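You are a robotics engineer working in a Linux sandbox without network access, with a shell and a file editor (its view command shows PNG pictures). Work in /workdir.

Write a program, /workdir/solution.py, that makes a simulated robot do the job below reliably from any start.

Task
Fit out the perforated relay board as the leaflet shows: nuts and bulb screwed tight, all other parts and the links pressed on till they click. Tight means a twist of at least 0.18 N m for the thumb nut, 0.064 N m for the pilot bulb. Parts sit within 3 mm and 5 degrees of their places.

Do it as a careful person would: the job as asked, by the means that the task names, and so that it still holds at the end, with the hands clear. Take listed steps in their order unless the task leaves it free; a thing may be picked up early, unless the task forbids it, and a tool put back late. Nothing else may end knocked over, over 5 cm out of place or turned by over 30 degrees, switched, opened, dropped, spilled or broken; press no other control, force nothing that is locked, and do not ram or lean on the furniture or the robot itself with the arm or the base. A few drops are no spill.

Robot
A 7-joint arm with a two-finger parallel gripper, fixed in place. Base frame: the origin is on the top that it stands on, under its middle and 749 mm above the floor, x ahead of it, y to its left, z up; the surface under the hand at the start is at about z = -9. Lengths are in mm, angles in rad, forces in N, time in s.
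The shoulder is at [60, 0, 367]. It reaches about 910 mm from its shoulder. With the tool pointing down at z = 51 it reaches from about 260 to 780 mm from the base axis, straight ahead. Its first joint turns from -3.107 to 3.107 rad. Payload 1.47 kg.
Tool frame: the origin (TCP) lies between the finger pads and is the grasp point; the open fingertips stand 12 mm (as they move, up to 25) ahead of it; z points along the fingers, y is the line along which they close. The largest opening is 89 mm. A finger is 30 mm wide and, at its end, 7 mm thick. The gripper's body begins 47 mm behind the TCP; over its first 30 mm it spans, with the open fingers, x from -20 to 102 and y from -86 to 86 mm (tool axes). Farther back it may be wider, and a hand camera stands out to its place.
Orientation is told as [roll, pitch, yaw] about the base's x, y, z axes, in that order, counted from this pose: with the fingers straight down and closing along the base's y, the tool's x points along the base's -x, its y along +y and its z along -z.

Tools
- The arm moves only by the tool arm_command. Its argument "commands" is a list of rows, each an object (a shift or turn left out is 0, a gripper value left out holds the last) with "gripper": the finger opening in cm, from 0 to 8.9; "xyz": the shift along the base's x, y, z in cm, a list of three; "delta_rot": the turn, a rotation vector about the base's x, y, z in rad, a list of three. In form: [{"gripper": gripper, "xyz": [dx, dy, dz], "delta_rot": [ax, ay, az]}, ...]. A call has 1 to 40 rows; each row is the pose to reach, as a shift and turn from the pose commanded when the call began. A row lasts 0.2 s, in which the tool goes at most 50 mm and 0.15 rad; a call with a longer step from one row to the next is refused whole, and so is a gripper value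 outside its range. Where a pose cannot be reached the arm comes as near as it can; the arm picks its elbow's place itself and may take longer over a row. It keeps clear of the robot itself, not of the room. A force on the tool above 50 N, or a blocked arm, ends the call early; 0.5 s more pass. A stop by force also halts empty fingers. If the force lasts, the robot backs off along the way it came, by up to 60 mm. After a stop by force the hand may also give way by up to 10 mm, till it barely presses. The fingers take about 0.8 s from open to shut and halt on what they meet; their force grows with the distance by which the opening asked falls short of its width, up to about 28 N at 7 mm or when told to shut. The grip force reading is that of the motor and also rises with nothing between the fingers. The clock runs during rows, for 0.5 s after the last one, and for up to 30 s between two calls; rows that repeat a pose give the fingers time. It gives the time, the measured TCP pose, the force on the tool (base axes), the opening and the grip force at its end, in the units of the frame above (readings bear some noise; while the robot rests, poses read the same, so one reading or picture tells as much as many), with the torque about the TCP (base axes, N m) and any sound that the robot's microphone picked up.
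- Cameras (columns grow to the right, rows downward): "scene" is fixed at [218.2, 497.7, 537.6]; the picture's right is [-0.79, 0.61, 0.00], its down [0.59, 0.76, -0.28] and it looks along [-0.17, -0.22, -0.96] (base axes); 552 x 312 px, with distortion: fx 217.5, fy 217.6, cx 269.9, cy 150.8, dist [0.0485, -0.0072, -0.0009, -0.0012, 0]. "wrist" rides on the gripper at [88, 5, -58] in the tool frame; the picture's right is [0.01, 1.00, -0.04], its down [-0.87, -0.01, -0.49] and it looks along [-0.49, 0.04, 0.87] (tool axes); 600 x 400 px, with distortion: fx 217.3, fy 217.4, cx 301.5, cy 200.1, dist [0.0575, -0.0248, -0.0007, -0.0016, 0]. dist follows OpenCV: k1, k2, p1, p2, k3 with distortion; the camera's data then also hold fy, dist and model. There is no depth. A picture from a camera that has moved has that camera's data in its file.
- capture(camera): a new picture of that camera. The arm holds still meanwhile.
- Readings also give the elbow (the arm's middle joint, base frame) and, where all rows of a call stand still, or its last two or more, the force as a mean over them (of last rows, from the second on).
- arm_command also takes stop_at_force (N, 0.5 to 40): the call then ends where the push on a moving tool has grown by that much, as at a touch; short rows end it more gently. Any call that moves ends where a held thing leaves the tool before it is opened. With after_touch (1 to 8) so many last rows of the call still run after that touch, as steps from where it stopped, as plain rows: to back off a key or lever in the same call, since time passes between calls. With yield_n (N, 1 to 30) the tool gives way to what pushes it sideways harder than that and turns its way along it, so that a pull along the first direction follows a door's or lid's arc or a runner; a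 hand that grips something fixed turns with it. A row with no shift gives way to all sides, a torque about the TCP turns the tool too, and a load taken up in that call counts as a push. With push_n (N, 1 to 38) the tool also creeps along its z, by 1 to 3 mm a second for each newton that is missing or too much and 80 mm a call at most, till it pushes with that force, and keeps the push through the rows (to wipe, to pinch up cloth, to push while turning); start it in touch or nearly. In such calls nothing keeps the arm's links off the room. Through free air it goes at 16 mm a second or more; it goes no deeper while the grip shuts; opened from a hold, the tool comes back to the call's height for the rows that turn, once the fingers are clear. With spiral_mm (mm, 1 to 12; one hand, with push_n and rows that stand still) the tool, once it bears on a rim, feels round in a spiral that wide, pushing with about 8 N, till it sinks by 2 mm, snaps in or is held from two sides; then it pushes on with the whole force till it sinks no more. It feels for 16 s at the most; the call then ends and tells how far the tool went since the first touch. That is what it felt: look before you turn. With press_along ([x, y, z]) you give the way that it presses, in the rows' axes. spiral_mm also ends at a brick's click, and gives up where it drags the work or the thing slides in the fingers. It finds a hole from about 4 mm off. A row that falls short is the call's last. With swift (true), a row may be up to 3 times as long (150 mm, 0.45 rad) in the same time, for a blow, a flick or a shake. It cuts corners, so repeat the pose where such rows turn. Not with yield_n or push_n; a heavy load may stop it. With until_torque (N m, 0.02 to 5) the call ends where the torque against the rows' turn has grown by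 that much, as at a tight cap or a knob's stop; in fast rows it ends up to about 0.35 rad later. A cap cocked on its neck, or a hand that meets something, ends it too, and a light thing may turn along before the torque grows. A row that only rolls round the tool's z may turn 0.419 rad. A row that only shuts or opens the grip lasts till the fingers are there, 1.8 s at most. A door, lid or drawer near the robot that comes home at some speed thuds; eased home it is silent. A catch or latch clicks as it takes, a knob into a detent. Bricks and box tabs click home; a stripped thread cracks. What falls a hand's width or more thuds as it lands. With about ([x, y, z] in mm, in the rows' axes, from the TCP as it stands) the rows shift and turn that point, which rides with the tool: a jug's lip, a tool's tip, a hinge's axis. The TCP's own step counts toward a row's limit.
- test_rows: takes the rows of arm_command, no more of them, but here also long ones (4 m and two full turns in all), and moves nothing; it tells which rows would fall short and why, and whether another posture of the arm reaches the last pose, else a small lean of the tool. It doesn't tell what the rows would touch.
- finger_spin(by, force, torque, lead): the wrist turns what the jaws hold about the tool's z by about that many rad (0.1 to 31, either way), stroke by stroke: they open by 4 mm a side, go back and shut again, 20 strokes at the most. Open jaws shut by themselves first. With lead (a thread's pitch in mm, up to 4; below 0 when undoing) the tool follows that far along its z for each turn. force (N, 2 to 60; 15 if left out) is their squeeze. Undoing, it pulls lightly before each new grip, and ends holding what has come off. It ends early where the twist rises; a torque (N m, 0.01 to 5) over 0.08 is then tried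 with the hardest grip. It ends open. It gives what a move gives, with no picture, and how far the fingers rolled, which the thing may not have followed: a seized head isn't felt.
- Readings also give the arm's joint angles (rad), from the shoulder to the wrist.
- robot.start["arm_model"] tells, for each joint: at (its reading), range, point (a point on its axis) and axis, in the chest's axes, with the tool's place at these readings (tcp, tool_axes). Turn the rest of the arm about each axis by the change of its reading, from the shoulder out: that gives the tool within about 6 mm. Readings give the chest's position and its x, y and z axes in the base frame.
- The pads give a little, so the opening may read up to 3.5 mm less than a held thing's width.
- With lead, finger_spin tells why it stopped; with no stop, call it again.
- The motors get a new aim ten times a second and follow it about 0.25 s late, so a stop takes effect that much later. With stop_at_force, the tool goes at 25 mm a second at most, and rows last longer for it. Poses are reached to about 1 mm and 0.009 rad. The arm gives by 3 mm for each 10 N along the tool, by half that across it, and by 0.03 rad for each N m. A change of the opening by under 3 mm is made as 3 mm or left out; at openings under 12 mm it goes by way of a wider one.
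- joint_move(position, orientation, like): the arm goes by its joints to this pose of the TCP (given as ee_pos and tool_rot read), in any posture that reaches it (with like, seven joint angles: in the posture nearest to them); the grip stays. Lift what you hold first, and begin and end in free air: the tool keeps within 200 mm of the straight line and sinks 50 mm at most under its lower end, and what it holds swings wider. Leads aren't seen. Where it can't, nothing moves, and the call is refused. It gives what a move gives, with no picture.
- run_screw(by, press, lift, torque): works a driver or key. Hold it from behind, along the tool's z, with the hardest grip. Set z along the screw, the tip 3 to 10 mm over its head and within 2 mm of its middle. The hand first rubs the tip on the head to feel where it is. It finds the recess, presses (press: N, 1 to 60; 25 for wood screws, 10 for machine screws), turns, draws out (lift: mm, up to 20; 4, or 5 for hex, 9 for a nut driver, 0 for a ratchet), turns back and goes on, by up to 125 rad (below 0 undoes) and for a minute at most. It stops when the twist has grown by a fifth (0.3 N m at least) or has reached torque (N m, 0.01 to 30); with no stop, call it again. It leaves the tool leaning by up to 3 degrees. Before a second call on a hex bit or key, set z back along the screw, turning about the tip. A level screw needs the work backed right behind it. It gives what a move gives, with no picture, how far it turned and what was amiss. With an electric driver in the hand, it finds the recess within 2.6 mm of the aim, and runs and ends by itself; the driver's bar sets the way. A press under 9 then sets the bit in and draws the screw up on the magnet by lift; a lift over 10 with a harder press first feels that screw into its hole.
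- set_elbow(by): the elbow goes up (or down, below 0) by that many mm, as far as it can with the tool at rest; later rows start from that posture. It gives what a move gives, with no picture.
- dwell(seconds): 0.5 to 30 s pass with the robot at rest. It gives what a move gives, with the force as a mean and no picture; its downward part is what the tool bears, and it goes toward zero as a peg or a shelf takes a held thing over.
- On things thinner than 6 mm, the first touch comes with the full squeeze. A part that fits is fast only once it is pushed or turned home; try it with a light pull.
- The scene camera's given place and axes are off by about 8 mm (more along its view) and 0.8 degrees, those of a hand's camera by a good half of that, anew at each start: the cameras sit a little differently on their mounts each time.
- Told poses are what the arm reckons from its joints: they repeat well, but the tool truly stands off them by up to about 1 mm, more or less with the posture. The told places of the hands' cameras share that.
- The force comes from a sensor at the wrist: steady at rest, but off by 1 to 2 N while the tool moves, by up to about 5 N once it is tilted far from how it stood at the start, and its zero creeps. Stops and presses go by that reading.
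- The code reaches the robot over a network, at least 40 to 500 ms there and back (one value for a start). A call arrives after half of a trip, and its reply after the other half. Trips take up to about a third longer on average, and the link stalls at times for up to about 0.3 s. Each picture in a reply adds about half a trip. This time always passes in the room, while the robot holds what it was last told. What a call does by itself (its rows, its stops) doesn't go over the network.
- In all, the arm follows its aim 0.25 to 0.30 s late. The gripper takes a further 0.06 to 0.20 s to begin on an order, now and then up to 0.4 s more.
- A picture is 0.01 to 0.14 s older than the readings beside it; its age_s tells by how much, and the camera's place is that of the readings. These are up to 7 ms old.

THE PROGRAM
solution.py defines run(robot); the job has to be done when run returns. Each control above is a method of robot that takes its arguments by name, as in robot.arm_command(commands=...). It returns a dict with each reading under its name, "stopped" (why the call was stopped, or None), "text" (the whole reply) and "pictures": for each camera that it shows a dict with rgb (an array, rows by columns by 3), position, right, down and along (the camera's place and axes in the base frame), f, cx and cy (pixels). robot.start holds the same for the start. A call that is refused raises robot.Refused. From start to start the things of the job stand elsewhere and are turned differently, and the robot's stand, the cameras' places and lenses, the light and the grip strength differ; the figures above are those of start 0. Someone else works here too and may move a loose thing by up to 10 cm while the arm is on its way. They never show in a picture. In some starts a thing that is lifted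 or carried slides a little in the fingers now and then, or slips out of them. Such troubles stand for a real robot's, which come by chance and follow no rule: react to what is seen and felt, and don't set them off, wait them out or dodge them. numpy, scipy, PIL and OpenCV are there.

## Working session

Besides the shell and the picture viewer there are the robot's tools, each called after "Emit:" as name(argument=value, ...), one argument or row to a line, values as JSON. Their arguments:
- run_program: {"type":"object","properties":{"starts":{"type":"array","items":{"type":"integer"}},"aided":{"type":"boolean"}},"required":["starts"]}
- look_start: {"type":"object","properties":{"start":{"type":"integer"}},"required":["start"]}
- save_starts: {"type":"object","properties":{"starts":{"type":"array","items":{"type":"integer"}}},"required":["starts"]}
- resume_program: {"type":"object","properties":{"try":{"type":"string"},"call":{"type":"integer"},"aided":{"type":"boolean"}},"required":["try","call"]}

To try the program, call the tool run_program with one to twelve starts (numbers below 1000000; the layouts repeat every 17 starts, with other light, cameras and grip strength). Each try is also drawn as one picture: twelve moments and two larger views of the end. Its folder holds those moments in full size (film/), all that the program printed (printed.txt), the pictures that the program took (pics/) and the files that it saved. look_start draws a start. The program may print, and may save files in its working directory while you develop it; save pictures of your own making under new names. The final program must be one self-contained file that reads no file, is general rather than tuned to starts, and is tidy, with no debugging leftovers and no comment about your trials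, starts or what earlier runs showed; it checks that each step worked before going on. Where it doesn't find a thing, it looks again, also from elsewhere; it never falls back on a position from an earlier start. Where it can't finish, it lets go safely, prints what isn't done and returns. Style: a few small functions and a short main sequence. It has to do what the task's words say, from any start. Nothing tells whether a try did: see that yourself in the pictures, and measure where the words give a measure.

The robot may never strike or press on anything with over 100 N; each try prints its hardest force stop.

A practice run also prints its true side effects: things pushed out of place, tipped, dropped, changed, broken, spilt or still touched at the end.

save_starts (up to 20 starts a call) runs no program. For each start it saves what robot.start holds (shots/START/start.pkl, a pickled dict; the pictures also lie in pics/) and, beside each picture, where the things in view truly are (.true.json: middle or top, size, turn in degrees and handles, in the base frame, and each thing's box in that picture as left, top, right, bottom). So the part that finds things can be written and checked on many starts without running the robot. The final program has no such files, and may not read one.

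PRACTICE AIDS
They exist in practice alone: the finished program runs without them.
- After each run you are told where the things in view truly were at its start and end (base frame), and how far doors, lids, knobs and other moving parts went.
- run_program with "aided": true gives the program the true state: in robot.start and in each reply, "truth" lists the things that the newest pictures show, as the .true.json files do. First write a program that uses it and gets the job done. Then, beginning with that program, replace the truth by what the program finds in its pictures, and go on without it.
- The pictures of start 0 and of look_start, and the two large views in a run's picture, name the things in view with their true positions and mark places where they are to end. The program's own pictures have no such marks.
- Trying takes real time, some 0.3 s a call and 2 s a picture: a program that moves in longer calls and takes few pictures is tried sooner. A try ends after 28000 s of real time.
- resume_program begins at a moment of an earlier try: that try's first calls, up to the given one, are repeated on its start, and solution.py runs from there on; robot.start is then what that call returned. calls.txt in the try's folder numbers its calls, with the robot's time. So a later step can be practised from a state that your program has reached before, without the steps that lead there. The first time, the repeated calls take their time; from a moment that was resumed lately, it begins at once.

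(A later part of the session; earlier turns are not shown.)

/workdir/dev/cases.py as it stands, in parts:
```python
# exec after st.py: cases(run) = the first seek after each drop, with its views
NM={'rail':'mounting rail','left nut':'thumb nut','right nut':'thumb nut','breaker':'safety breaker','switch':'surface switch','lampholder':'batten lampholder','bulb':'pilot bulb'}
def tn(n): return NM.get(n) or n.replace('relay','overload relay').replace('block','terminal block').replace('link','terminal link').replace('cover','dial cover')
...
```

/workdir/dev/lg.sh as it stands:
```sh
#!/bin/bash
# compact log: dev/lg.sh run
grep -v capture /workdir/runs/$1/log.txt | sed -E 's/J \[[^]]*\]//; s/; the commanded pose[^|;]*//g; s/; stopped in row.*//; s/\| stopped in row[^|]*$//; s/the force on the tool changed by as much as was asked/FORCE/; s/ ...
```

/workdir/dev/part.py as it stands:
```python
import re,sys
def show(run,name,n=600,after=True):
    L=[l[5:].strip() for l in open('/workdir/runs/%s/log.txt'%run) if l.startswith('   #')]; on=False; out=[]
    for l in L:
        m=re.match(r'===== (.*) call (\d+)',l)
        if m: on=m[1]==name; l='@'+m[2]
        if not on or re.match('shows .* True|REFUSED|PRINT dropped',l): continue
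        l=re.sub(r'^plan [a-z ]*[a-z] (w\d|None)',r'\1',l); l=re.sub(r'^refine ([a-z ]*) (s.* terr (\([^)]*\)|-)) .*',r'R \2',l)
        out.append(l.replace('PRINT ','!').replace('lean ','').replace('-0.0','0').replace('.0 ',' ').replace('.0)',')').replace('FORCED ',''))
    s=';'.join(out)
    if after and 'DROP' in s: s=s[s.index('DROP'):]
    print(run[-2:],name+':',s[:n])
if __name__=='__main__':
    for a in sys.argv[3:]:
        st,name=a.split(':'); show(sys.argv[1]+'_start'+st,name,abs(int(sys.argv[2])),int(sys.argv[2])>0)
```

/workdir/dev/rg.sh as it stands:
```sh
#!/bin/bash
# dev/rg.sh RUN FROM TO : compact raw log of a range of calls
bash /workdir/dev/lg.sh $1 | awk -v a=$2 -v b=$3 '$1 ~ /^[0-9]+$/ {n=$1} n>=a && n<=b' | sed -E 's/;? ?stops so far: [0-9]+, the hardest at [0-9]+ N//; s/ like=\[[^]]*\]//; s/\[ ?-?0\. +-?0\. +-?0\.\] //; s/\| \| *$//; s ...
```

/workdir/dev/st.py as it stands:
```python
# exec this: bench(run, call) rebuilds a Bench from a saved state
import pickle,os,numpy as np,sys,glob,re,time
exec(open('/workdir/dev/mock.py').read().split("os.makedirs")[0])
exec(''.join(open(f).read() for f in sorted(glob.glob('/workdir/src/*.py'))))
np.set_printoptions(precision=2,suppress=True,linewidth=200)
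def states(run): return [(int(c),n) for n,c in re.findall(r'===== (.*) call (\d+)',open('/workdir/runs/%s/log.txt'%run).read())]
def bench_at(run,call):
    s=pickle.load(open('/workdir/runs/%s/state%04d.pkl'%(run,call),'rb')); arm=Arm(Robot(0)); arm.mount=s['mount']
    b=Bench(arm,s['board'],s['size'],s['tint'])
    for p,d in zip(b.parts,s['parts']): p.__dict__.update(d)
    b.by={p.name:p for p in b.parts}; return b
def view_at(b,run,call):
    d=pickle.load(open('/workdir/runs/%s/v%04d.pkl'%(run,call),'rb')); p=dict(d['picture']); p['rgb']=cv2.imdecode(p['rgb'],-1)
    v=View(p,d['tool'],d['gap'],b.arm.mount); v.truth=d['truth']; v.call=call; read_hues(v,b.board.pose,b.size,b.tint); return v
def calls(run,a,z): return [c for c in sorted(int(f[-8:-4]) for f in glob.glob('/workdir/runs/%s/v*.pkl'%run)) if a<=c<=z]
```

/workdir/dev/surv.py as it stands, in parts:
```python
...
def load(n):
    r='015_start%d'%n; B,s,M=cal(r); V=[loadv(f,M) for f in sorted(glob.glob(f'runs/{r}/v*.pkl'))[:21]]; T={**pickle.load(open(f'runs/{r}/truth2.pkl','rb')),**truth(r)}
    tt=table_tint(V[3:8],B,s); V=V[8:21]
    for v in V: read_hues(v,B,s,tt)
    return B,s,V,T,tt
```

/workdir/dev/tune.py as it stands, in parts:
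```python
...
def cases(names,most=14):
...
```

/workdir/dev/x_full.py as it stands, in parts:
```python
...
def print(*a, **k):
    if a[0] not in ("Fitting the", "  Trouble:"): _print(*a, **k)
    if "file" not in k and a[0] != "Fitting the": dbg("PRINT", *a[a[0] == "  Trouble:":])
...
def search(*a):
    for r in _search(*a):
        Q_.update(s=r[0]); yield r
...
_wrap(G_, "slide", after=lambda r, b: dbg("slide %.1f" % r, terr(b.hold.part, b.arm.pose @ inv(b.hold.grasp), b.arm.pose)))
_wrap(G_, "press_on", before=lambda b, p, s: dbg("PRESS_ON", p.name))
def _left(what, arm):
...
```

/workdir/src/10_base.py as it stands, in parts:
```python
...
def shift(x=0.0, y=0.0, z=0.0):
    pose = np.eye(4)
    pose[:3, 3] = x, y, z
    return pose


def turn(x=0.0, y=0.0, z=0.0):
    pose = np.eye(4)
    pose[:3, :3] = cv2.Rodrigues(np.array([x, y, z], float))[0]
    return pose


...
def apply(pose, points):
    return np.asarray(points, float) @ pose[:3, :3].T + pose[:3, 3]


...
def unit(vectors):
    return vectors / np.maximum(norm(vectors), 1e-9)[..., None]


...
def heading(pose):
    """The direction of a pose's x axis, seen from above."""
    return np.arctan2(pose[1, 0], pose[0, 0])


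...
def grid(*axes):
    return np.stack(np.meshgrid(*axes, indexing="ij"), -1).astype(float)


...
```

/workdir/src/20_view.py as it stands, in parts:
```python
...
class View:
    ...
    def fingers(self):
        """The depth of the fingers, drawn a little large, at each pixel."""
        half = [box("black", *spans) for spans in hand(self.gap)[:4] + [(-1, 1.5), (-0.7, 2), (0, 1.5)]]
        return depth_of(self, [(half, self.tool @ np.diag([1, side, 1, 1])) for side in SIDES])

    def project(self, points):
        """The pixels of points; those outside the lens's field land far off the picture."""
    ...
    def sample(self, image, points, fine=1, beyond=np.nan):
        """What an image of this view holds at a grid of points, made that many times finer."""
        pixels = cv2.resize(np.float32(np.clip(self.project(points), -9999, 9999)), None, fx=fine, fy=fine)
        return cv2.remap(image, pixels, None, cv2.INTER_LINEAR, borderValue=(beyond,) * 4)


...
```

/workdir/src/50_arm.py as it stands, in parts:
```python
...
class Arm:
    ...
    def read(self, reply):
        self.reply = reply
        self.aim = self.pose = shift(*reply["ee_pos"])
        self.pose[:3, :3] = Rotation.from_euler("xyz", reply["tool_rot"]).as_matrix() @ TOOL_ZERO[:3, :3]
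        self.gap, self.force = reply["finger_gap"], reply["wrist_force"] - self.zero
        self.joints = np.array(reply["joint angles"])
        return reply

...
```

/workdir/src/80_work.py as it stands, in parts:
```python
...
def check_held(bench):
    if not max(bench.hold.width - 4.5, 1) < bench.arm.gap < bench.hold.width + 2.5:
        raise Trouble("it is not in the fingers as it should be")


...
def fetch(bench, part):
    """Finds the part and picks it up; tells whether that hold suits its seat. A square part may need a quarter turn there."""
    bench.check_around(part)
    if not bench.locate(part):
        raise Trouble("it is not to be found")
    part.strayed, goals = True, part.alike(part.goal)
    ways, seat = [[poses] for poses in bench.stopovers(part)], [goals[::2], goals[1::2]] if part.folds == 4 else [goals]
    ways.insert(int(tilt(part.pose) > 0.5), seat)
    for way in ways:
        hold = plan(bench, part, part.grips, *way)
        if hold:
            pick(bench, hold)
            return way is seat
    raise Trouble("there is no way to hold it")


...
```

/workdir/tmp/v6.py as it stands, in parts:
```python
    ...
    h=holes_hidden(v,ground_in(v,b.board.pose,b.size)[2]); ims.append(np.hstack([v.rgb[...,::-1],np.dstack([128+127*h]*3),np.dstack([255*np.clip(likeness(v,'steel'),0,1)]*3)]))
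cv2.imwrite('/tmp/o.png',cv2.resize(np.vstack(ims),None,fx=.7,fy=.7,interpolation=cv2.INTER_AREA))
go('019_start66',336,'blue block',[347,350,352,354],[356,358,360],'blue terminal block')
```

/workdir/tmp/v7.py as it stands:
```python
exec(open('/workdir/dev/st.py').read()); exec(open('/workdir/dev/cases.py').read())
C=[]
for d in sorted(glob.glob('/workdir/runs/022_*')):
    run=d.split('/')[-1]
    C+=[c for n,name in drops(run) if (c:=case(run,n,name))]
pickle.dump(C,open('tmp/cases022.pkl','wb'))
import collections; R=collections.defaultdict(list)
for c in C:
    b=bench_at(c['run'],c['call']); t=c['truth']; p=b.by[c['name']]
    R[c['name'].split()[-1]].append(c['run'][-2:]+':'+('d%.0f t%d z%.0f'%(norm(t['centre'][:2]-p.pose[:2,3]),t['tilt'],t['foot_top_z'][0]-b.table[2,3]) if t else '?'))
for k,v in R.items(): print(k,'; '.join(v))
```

```bash
cd /workdir; cat > dev/cmont.py <<'EOF'
# python3 dev/cmont.py RUN 69:blue block ... -> /tmp/o.png, the nearest picture of each case
exec(open('/workdir/dev/st.py').read()); exec(open('/workdir/dev/cases.py').read())
C=pickle.load(open('/workdir/tmp/cases%s.pkl'%sys.argv[1],'rb')); ims=[]
for a in sys.argv[2:]:
    st,name=a.split(':'); c=[c for c in C if c['run'].endswith('start'+st) and c['name']==name][-1 if name in('left nut',) else 0]
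    b=bench_at(c['run'],c['call']); best=None
    for d,k in c['near'][:10]:
        v=view_at(b,c['run'],k); ctr=np.array(c['truth']['centre']); px=v.project(ctr); way=unit(v.pose[:3,3]-ctr)
        if not (20<px[0]<580 and 20<px[1]<380) or np.isfinite(v.fingers[int(px[1]),int(px[0])]): continue
        s=way[2]**2/d
        if best is None or s>best[0]: best=s,v
    if best is None: ims.append(np.zeros((200,200,3),np.uint8)); continue
    half=170 if name=='rail' else 70
    pts=apply(shift(*ctr)@turn(z=heading(b.table)),grid(np.linspace(-half,half,200),np.linspace(half,-half,200),[0])[:,:,0].swapaxes(0,1))
    im=np.uint8(np.clip(np.nan_to_num(best[1].sample(best[1].rgb,pts))*1.4,0,255))[...,::-1].copy()
    cv2.putText(im,'%s t%d'%(a,c['truth']['tilt']),(2,12),0,.42,(0,255,255),1); cv2.circle(im,(100,100),2,(255,0,255),-1); ims.append(im)
while len(ims)%6: ims.append(ims[0]*0)
cv2.imwrite('/tmp/o.png',np.vstack([np.hstack(ims[i:i+6]) for i in range(0,len(ims),6)]))
EOF
python3 dev/cmont.py 022 "68:red link" "69:blue block" "69:red cover" "69:green link" "71:white cover" "72:green block" "72:yellow link" "72:fuse base" "74:red cover" "74:red link" "74:switch" "75:white cover" "75:yellow link" "76:green block" "76:green link" "78:blue block" "81:green link" "81:fuse base" "83:left nut" "84:yellow link" "84:breaker" "84:fuse carrier" "70:rail" "81:red link" "76:bulb" "76:fuse base" "68:breaker" "78:grey relay" "72:red cover" "75:grey block"
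```

```text
(no output)
```

View /tmp/o.png

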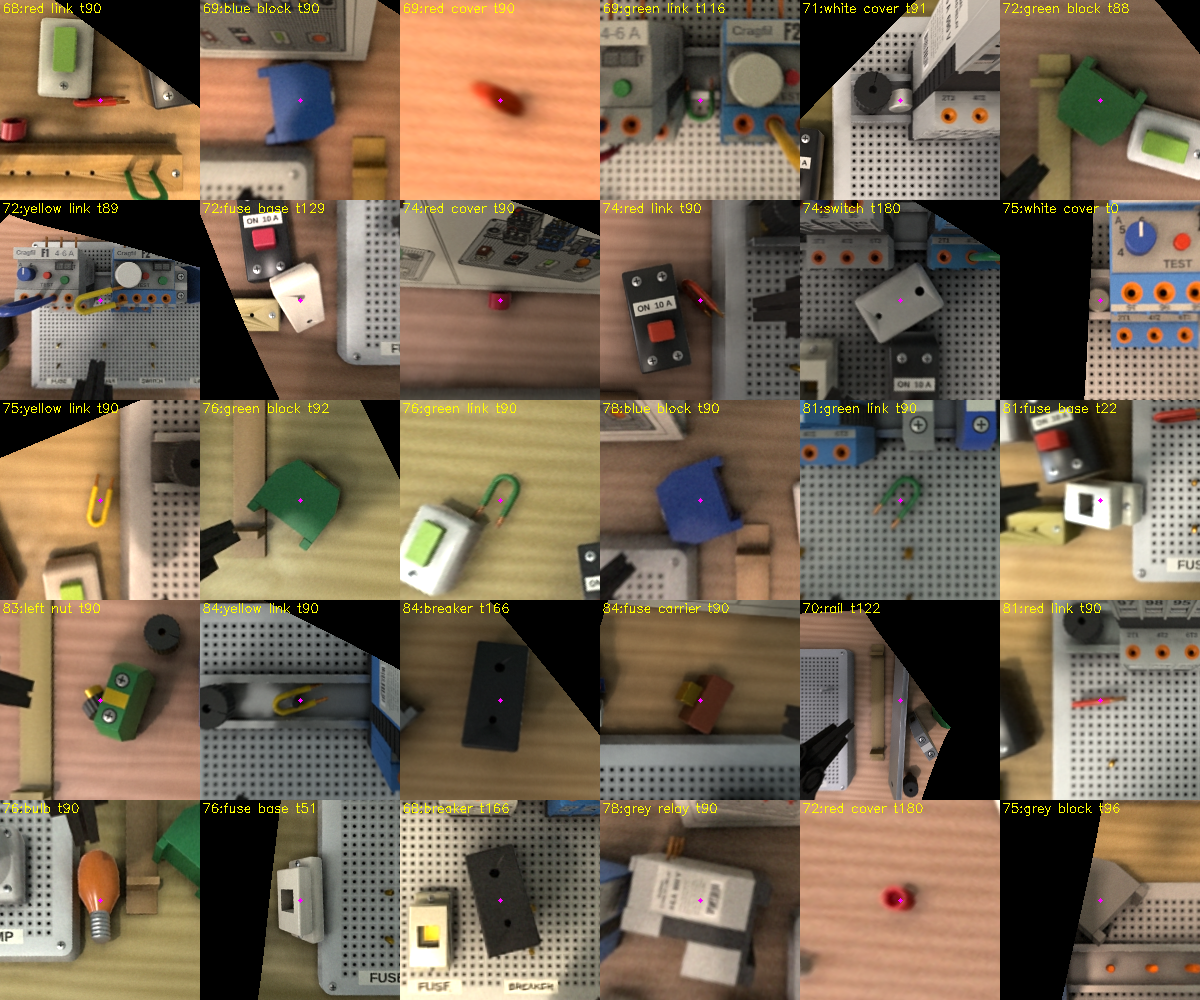

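```bash
cd /workdir
grep -n "EVENT passed" runs/022_start*/log.txt | cut -c1-80; n=$(grep "EVENT passed its limit at 172" runs/022_start81/log.txt | awk '{print $NF}'); bash dev/rg.sh 022_start81 $((n-5)) $((n+1)) 260
```

```text
runs/022_start70/log.txt:1840:   # EVENT passed its limit at 70 1561
runs/022_start71/log.txt:1745:   # EVENT passed its limit at 61 1371
runs/022_start81/log.txt:2404:   # EVENT passed its limit at 50 1914
runs/022_start81/log.txt:2410:   # EVENT passed its limit at 172 1919
runs/022_start81/log.txt:2418:   # EVENT passed its limit at 56 1926
runs/022_start81/log.txt:2723:   # EVENT passed its limit at 74 2167
runs/022_start81/log.txt:2733:   # EVENT passed its limit at 95 2173
runs/022_start84/log.txt:2156:   # EVENT passed its limit at 61 1820
1914 n5 [-0.2 0.5 -2. ] -> [212.9 -165.5 57.8] [-0.004 0.002 2.96] F [0.1 -0.4 1.9] [0.12 0.03 -0.01] g 20.8 0.1 | row 4: the force on the tool passed its limit at 50 N | 
 # EVENT passed its limit at 50 1914
1915 n5 [-0.2 -0.8 -2. ] -> [212.5 -166.7 57.9] [-0.004 0.002 2.96] F [-0.6 0.3 6.2] [0.2 0.02 -0.04] g 20.8 0.8 
1916 n5 [-0. 0.3 -2. ] -> [212.6 -166.0 57.5] [0.002 -0.002 2.962] F [-1.3 2.4 13.4] [0.3 -0.03 0.0] g 21.2 1.4 
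1917 n5 [-0.3 0.1 -2. ] -> [212.6 -166.5 57.3] [-0.003 0.0 2.957] F [0.5 4.3 20.5] [0.49 -0.09 0.03] g 21.6 3.1 
1918 n5 [ 0.1 0.9 -2. ] -> [212.6 -166.2 57.1] [-0.003 0.0 2.957] F [-2.0 3.1 23.0] [0.43 -0.01 0.06] g 22.0 4.3 
1919 n5 [-0.4 0.4 -2. ] -> [213.0 -166.0 56.7] [0.0 0.0 2.952] F [0.8 1.3 6.8] [0.14 -0.16 -0.01] g 22.8 1.0 | row 5: the force on the tool passed its limit at 172 N | 
 # EVENT passed its limit at 172 1919
1920 n5 [-0.2 -0.1 -2. ] -> [213.2 -166.5 57.8] [-0.003 0.0 2.951] F [-1.1 0.4 6.9] [0.18 -0.03 0.01] g 22.0 0.7 
```

```bash
cd /workdir && python3 - <<'EOF'
import re,glob
for d in sorted(glob.glob('runs/022_*')):
    L=open(d+'/log.txt').read().split('\n'); seen=set()
    for i,l in enumerate(L):
        m=re.search('===== (.*) call',l)
        if m: name=m[1]
        if 'did not get there' in l and name not in seen:
            seen.add(name); print(d[-2:],name,l[34:70])
            for k in L[i-4:i]:
                if k[0].isdigit() and ('out of reach' in k or 'stopped' in k): print('    ',re.sub(r' F \[.*? J',' J',k)[:250])
                elif 'REFUSED' in k: print('    ',k[:110])
EOF
```

```text
68 green block re (out of reach)
        # REFUSED joint_move it found no way there; nothing moved
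     1241 6121 3239.4 arm_com n16 [-67. 155.4 0.8] [ 0.52 -0.01 -1.34] g-1 -> [385.3 43.2 133.4] [-0.197 0.293 2.599] J [-0.7 -0.1 0.8 3.0 -0.3 -0.2 0.9] |  | out of reach, approached as far as the arm can: row 13 (row 13: the arm would meet the robot's b
68 white cover re (stopped in row 11: the arm was b
        # REFUSED joint_move it found no way there; nothing moved
     1955 9291 4979.4 arm_com n18 [-29.2 -46.9 0. ] [ 0.13 0.55 -1.71] g-1 -> [131.0 346.8 134.5] [-0.03 0.368 -1.848] J [0.2 0.0 1.2 2.9 0.2 -0.2 -0.1] | stopped in row 11: the arm was blocked (arm near the robot's body); the commanded pose is now the me
70 fuse carrier re (the force on the tool passed its
     1561 10116 3907.2 joint_m position=[ 231.42 -191.5 95.69] orientation=[ 0.05 -0.07 0.25] like=[ 0.91 0.66 -1.51 2.86 1.34 0.77 1.07] -> [243.7 -190.6 108.4] [0.019 -0.075 0.196] J [1.0 0.7 -1.6 2.9 1.3 0.8 1.2] | the force on the tool passed its limi
71 blue block re (out of reach)
        # REFUSED joint_move it found no way there; nothing moved
     465 1991 1135.1 arm_com n23 [-48.1 154.9 0.4] [ 0.52 -0.13 -1.38] g-1 -> [397.9 -33.2 140.7] [-0.211 0.316 2.37] J [-1.3 -0.1 1.1 3.0 -0.7 -0.2 1.2] |  | out of reach, approached as far as the arm can: row 19 (row 19: the arm would meet the robot's b
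71 breaker re (stopped in row 2: the force on t
     1371 5861 2985.4 arm_com n2 [ 0. 0. -12.] [-0. -0. 0.] g-1 -> [80.8 284.0 96.3] [0.007 0.002 -1.663] J [1.2 0.0 0.3 2.9 -0.0 0.2 0.1] | stopped in row 2: the force on the tool passed its limit at 61 N (the readings are from after the stop); the comma
75 red cover re (stopped in row 14: the arm was b
        # REFUSED joint_move it found no way there; nothing moved
     1370 7870 3588.6 arm_com n22 [-49.1 155.1 -0. ] [ 0.52 -0.13 -1.38] g-1 -> [426.5 -70.0 151.8] [-0.077 0.407 2.754] J [-1.3 0.1 1.4 2.8 1.1 -0.2 -0.7] | stopped in row 14: the arm was blocked (arm near the robot's body); the commanded pose is now the
83 right nut re (out of reach)
        # REFUSED joint_move it found no way there; nothing moved
     322 2664 770.2 arm_com n23 [-30.2 -52.5 -0. ] [ 0.1 0.56 -1.71] g-1 -> [114.4 340.2 131.1] [-0.024 0.354 -1.824] J [0.4 0.1 1.3 2.9 0.8 -0.2 -0.6] |  | out of reach, approached as far as the arm can: row 13 (row 13: the arm would meet the robot's bod
84 rail re (the arm was blocked (arm near th
     98 1019 199.5 joint_m position=[348.19 -95.53 127.45] orientation=[-0.23 0.21 1.84] like=[-1.15 -0.13 0.7 3.05 -0.58 -0.13 1.42] -> [379.1 -167.7 136.4] [-0.021 0.347 2.616] J [-1.5 0.0 1.1 2.9 0.4 -0.1 -0.3] | the arm was blocked (arm near the robot
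84 grey block re (stopped in row 3: the force on t
     1820 14519 6020.6 arm_com n3 [ 0. 0. -48.] [-0. 0. 0.] g-1 -> [486.8 -178.2 120.2] [-0.004 0.002 0.913] J [-0.4 0.3 -0.0 2.3 0.0 0.5 1.8] | stopped in row 3: the force on the tool passed its limit at 61 N (the readings are from after the stop); the c
```

```bash
cd /workdir; echo refused: $(cat runs/022_start*/log.txt | grep -c REFUSED); grep -h -A40 "PRESS_ON" runs/022_start*/log.txt | grep "#" | grep -A2 PRESS_ON | cut -c6- | tr '\n' ' ' | sed 's/PRESS_ON/\n/g' | sort | awk '{printf "%s;", $0}' | sed 's/ t o[0-9]//g' | cut -c1-900; echo; python3 dev/part.py 022 330 "68:breaker" "76:bulb" "78:grey relay" "68:left nut" "78:left nut" "75:grey block" "81:red link" "76:fuse base" "83:grey relay" "84:grey relay" "84:grey block" | sed 's/there is no way to hold it/NOWAY/g; s/None[ 0-9s]*/N/g; s/something is in the fingers. way/INWAY/g; s/it is not in the fingers as it should be/NOTHELD/g'
```

```text
refused: 59
; lampholder plan lampholder w42 lean 6 6 o2 s4.5  ; lampholder plan lampholder w43 lean 0 0 o0 s7.0  ; lampholder plan lampholder w43 lean 0 0 o0 s7.0  ; lampholder plan lampholder w44 lean 0 0 o0 s7.0  ; lampholder plan lampholder w44 lean 0 0 o0 s7.0  ; lampholder plan lampholder w44 lean 0 0 o0 s7.0  ; lampholder plan lampholder w44 lean 0 0 o0 s7.0  ; lampholder plan lampholder w44 lean 6 6 o2 s4.5  ; red cover plan red cover w0 lean 0 0 o0 s7.0  ; red cover plan red cover w0 lean 1 1 o0 s7.0  ; red cover plan red cover w0 lean 1 1 o0 s7.0  ; red cover plan red cover w0 lean 1 1 o0 s7.0  ; switch plan switch w20 lean 0 0 o4 s7.0  ; switch plan switch w20 lean 0 0 o4 s7.0  ; switch plan switch w20 lean 0 0 o4 s7.0  ; switch plan switch w20 lean 0 0 o4 s7.0  ; white cover plan white cover w0 lean 0 0 o0 s7.0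 40s  ; white cover plan white cover w0 lean 0 0 o0 s7.0 41s  ; white cover pl

68 breaker: DROP (-69 -42 176);@2661;X q0.26 t175 (-2.5 -1.2 1.7 179.8 166);X q0.14 t171 (-1.9 -10.2 4.1 180 166);X q0.40 t166 (-1 0.2 0.2 -0.5 166);X q0.47 t165 (-1 0.5 -0.5 0.1 166);N;N;N;N;w68 60 30 o11 s2.5;!INWAY;@2703;X q0.45 t166 (-0.7 -0.4 0.3 0.1 166);X q0.16 t172 (-0.9 -6.2 3.9 178.6 166);X q
76 bulb: DROP (189 -11 131);seated lampholder q0.57 off (0.1 0 0) terr (-0.6 -0.9 0.2 -0.5 0);@2004;X q0.37 t89 (0.1 -0.3 -0.5 0 90);X q0.43 t79 -;X q0.41 t79 (2.4 -0.4 1.3 0 90);X q0.22 t78 -;w29 44 36 o25 s7.0;!INWAY;seated lampholder q0.56 off (0.3 0 0.2) terr (-0.8 -0.8 0.2 -0.7 0);@2058;X q0.37 t79 (2.6 -0
78 grey relay: DROP (-123 80 181);seated rail q0.49 off (0.6 -0.4 -1.8) terr (-0.4 0 0 0 0);@404;X q0.60 t90 (-0.3 0 -0.1 19 90);N;N;w65 24 49 o18 s7.0;!INWAY;seated rail q0.50 off (0.5 -0.3 -1.5) terr (-0.3 -0.1 0 -0.3 0);@438;shows blue relay False q0.13 d0.3 (0.2 0.3 -1.2 -0.2 0);R s0.44 q0.32 d1.7 terr (0.7
68 left nut: @108;R s0.96 q0.64 d0.9 terr (-0.3 -0.3 1.1 0 0);w26 18 18 o3 s7.0;EVENT thud 135;!it has slipped out of the fingers;@137;X q0.27 t67 (428.4 -157.1 -16.7 0 0);X q0.14 t72 (51.2 132.8 -16.6 0 90);X q0.05 t90 (85.1 247.5 -16.5 0 90);X q0.22 t100 -;NOTFOUND left nut;X q0.23 t101 (49.8 122.4 -18.4 0 90);X q0.18 t54 -;X q0.31 t90 (54
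78 left nut: DROP (-320 139 142);@160;X q0.56 t90 (-131 135 79.5 0 49);N;N;w26 24 49 o28 s2.5;!NOTHELD;@185;X q0.47 t90 (-134.2 22.1 78.1 0 49);N;N;N;N;N;!NOWAY;@204;X q0.56 t90 (-131.8 113.8 79.5 0 49);N;N;w26 30 43 o26 s2.5;!it is not in the fingers as it 
75 grey block: DROP (110 54 107);@630;X q0.10 t116 (-59.7 46.2 -14.6 -9 96);X q0.21 t73 (5.6 -2 2.4 -66 96);X q0.16 t3 (-31.5 44.5 -16.3 -2.8 96);X q0.31 t12 (-30.1 40.7 -15.7 -2.8 96);w15 12 6 o1 s7.0;!NOTHELD;@672;X q0.28 t13 (-29.8 42.4 -11 -0.1 96);X q0.27 t7 (-14 40.3 -13.4 -4.1 96);X q0.21 t75 (5.4 -1.3 1
81 red link: DROP (-209 -15 171);seated grey relay q0.46 off (-0.3 0.4 0.5) terr (0.1 1.5 0.3 -0.4 0);@1035;X q0.33 t90 (0.7 7.4 8 -86.8 90);X q0.59 t6 (50 -1.7 -5.1 -13.9 90);w20 0 6 o11 s7.0;!NOTHELD;seated grey relay q0.45 off (-0.5 0.6 0.1) terr (0.2 1.4 0.3 -0.4 0);@1073;X q0.36 t12 (-31.4 -31.8 -47.2 -1
76 fuse base: DROP (-153 -21 125);@1461;X q0.40 t176 (-2.5 -1.7 5.6 -0.2 51);X q0.16 t180 (-6 0.2 5.6 -21.2 51);X q0.13 t180 (-5.8 0 5.6 -20.7 51);X q0.06 t0 (-60.1 28.8 -10.8 -17.2 51);N;N;N;w56 50 36 o9 s4.5;shows fuse base False q0.02 d1.6 (-2.5 -1.7 5.6 -0.2 51);!it has moved;@1506;X q0.35 t172 (-2.2 -0.4 3.7 -0.4 51);X q0.18 t44
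83 grey relay: DROP (-134 72 168);seated rail q0.50 off (-0.2 -0.1 0.2) terr (-0.7 0.8 0.7 0.2 0);@434;X q05 t90 (-15 10.5 5.9 79.2 90);X q0.00 t90 (-69.6 6 -2 -44.8 90);X q0.04 t2 (-78.3 -23.2 -29.2 156.8 90);X q0.02 t165 (-130 -28.9 -27.6 -23.1 90);NOTFOUND grey relay;X q02 t166 (-19.8 3.8 -3.3 -12.3 90);X q0.04 t92 (-44.8 3.3 -0.9 87.9 90);
84 grey relay: DROP (-149 89 181);seated rail q0.45 off (-0.3 0.5 -1.9) terr (0.4 -0.5 -0.4 0 0);@693;X q04 t132 (-4 64.3 -10.3 113 153);X q02 t117 (20.5 2.5 16.4 54.3 153);X q0.06 t86 (-25.5 12.5 33.3 101.5 153);X q0.03 t91 (22.2 98.4 1.4 -150.9 153);NOTFOUND grey relay;X q0.02 t156 (7.7 67.3 0.6 -60.5 153);X q0.11 t84 (-208.8 113.9 -1.4 29.1
84 grey block: DROP (203 39 147);@1543;shows right nut False q07 d3.9 (-320.2 115.6 18 0 0);X q0.37 t72 (-180.7 4.1 -12.6 0 0);X q0.28 t7 (-313.1 150.1 23.6 0 0);X q0.32 t9 (-312.4 77.7 24.2 0 0);X q0.61 t85 (-320.2 114.6 18.2 0 0);X q0.20 t83 (192.7 206.7 -37.9 80.1 88);X q0.08 t0 (113 203.5 -36.9 -83.5 88);X q0.24 t6 (156.6 206 -36.2 86.6 88
```

```bash
cd /workdir && wc -l src/*.py && ls dev tmp
```

```text
   91 src/10_base.py
  216 src/15_parts.py
   92 src/20_view.py
   62 src/30_fit.py
   75 src/35_light.py
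   62 src/37_find.py
  256 src/50_arm.py
  103 src/55_board.py
  209 src/60_bench.py
   72 src/70_plan.py
  229 src/80_work.py
 1467 total
dev:
brief.sh
build.sh
cam.py
cases.py
cmont.py
drops.py
embed.py
hook.py
lg.sh
mock.py
off.py
part.py
rg.sh
sh.py
st.py
sub.py
surv.py
tune.py
x_common.py
x_drop.py
x_full.py
x_map.py
x_survey.py
x_try.py
x_try2.py
xlib.py

tmp:
a.png
b.png
c.png
cal_010_start10.pkl
cal_010_start12.pkl
cal_010_start15.pkl
cal_010_start3.pkl
cases022.pkl
colours.pkl
det17.pkl
det18.pkl
det20.pkl
det24.pkl
det26.pkl
det27.pkl
det28.pkl
det30.pkl
det31.pkl
det32.pkl
det33.pkl
det9.pkl
e1.py
e2.py
e3.py
e4.py
e5.py
e6.py
e7.py
emb.py
jm.pkl
mont.py
o1.txt
o2.txt
par.sh
recal.py
rect.py
smoke.sh
t1.py
t10.py
t11.py
t12.py
t13.py
t14.py
t15.py
t16.py
t17.py
t2.py
t20.py
t21.py
t22.py
t23.py
t24.py
t25.py
t3.py
t4.py
t5.py
t6.py
t7.py
t8.py
t9.py
tune1.txt
tune_block.png
tune_breaker.png
tune_bulb.png
tune_carrier.png
tune_cover.png
tune_fuse.png
tune_holder.png
tune_nut.png
tune_relay.png
tune_switch.png
u1.py
u2.py
u3.py
u4.py
v1.py
v2.py
v3.py
v4.py
v5.py
v6.py
v7.py
```

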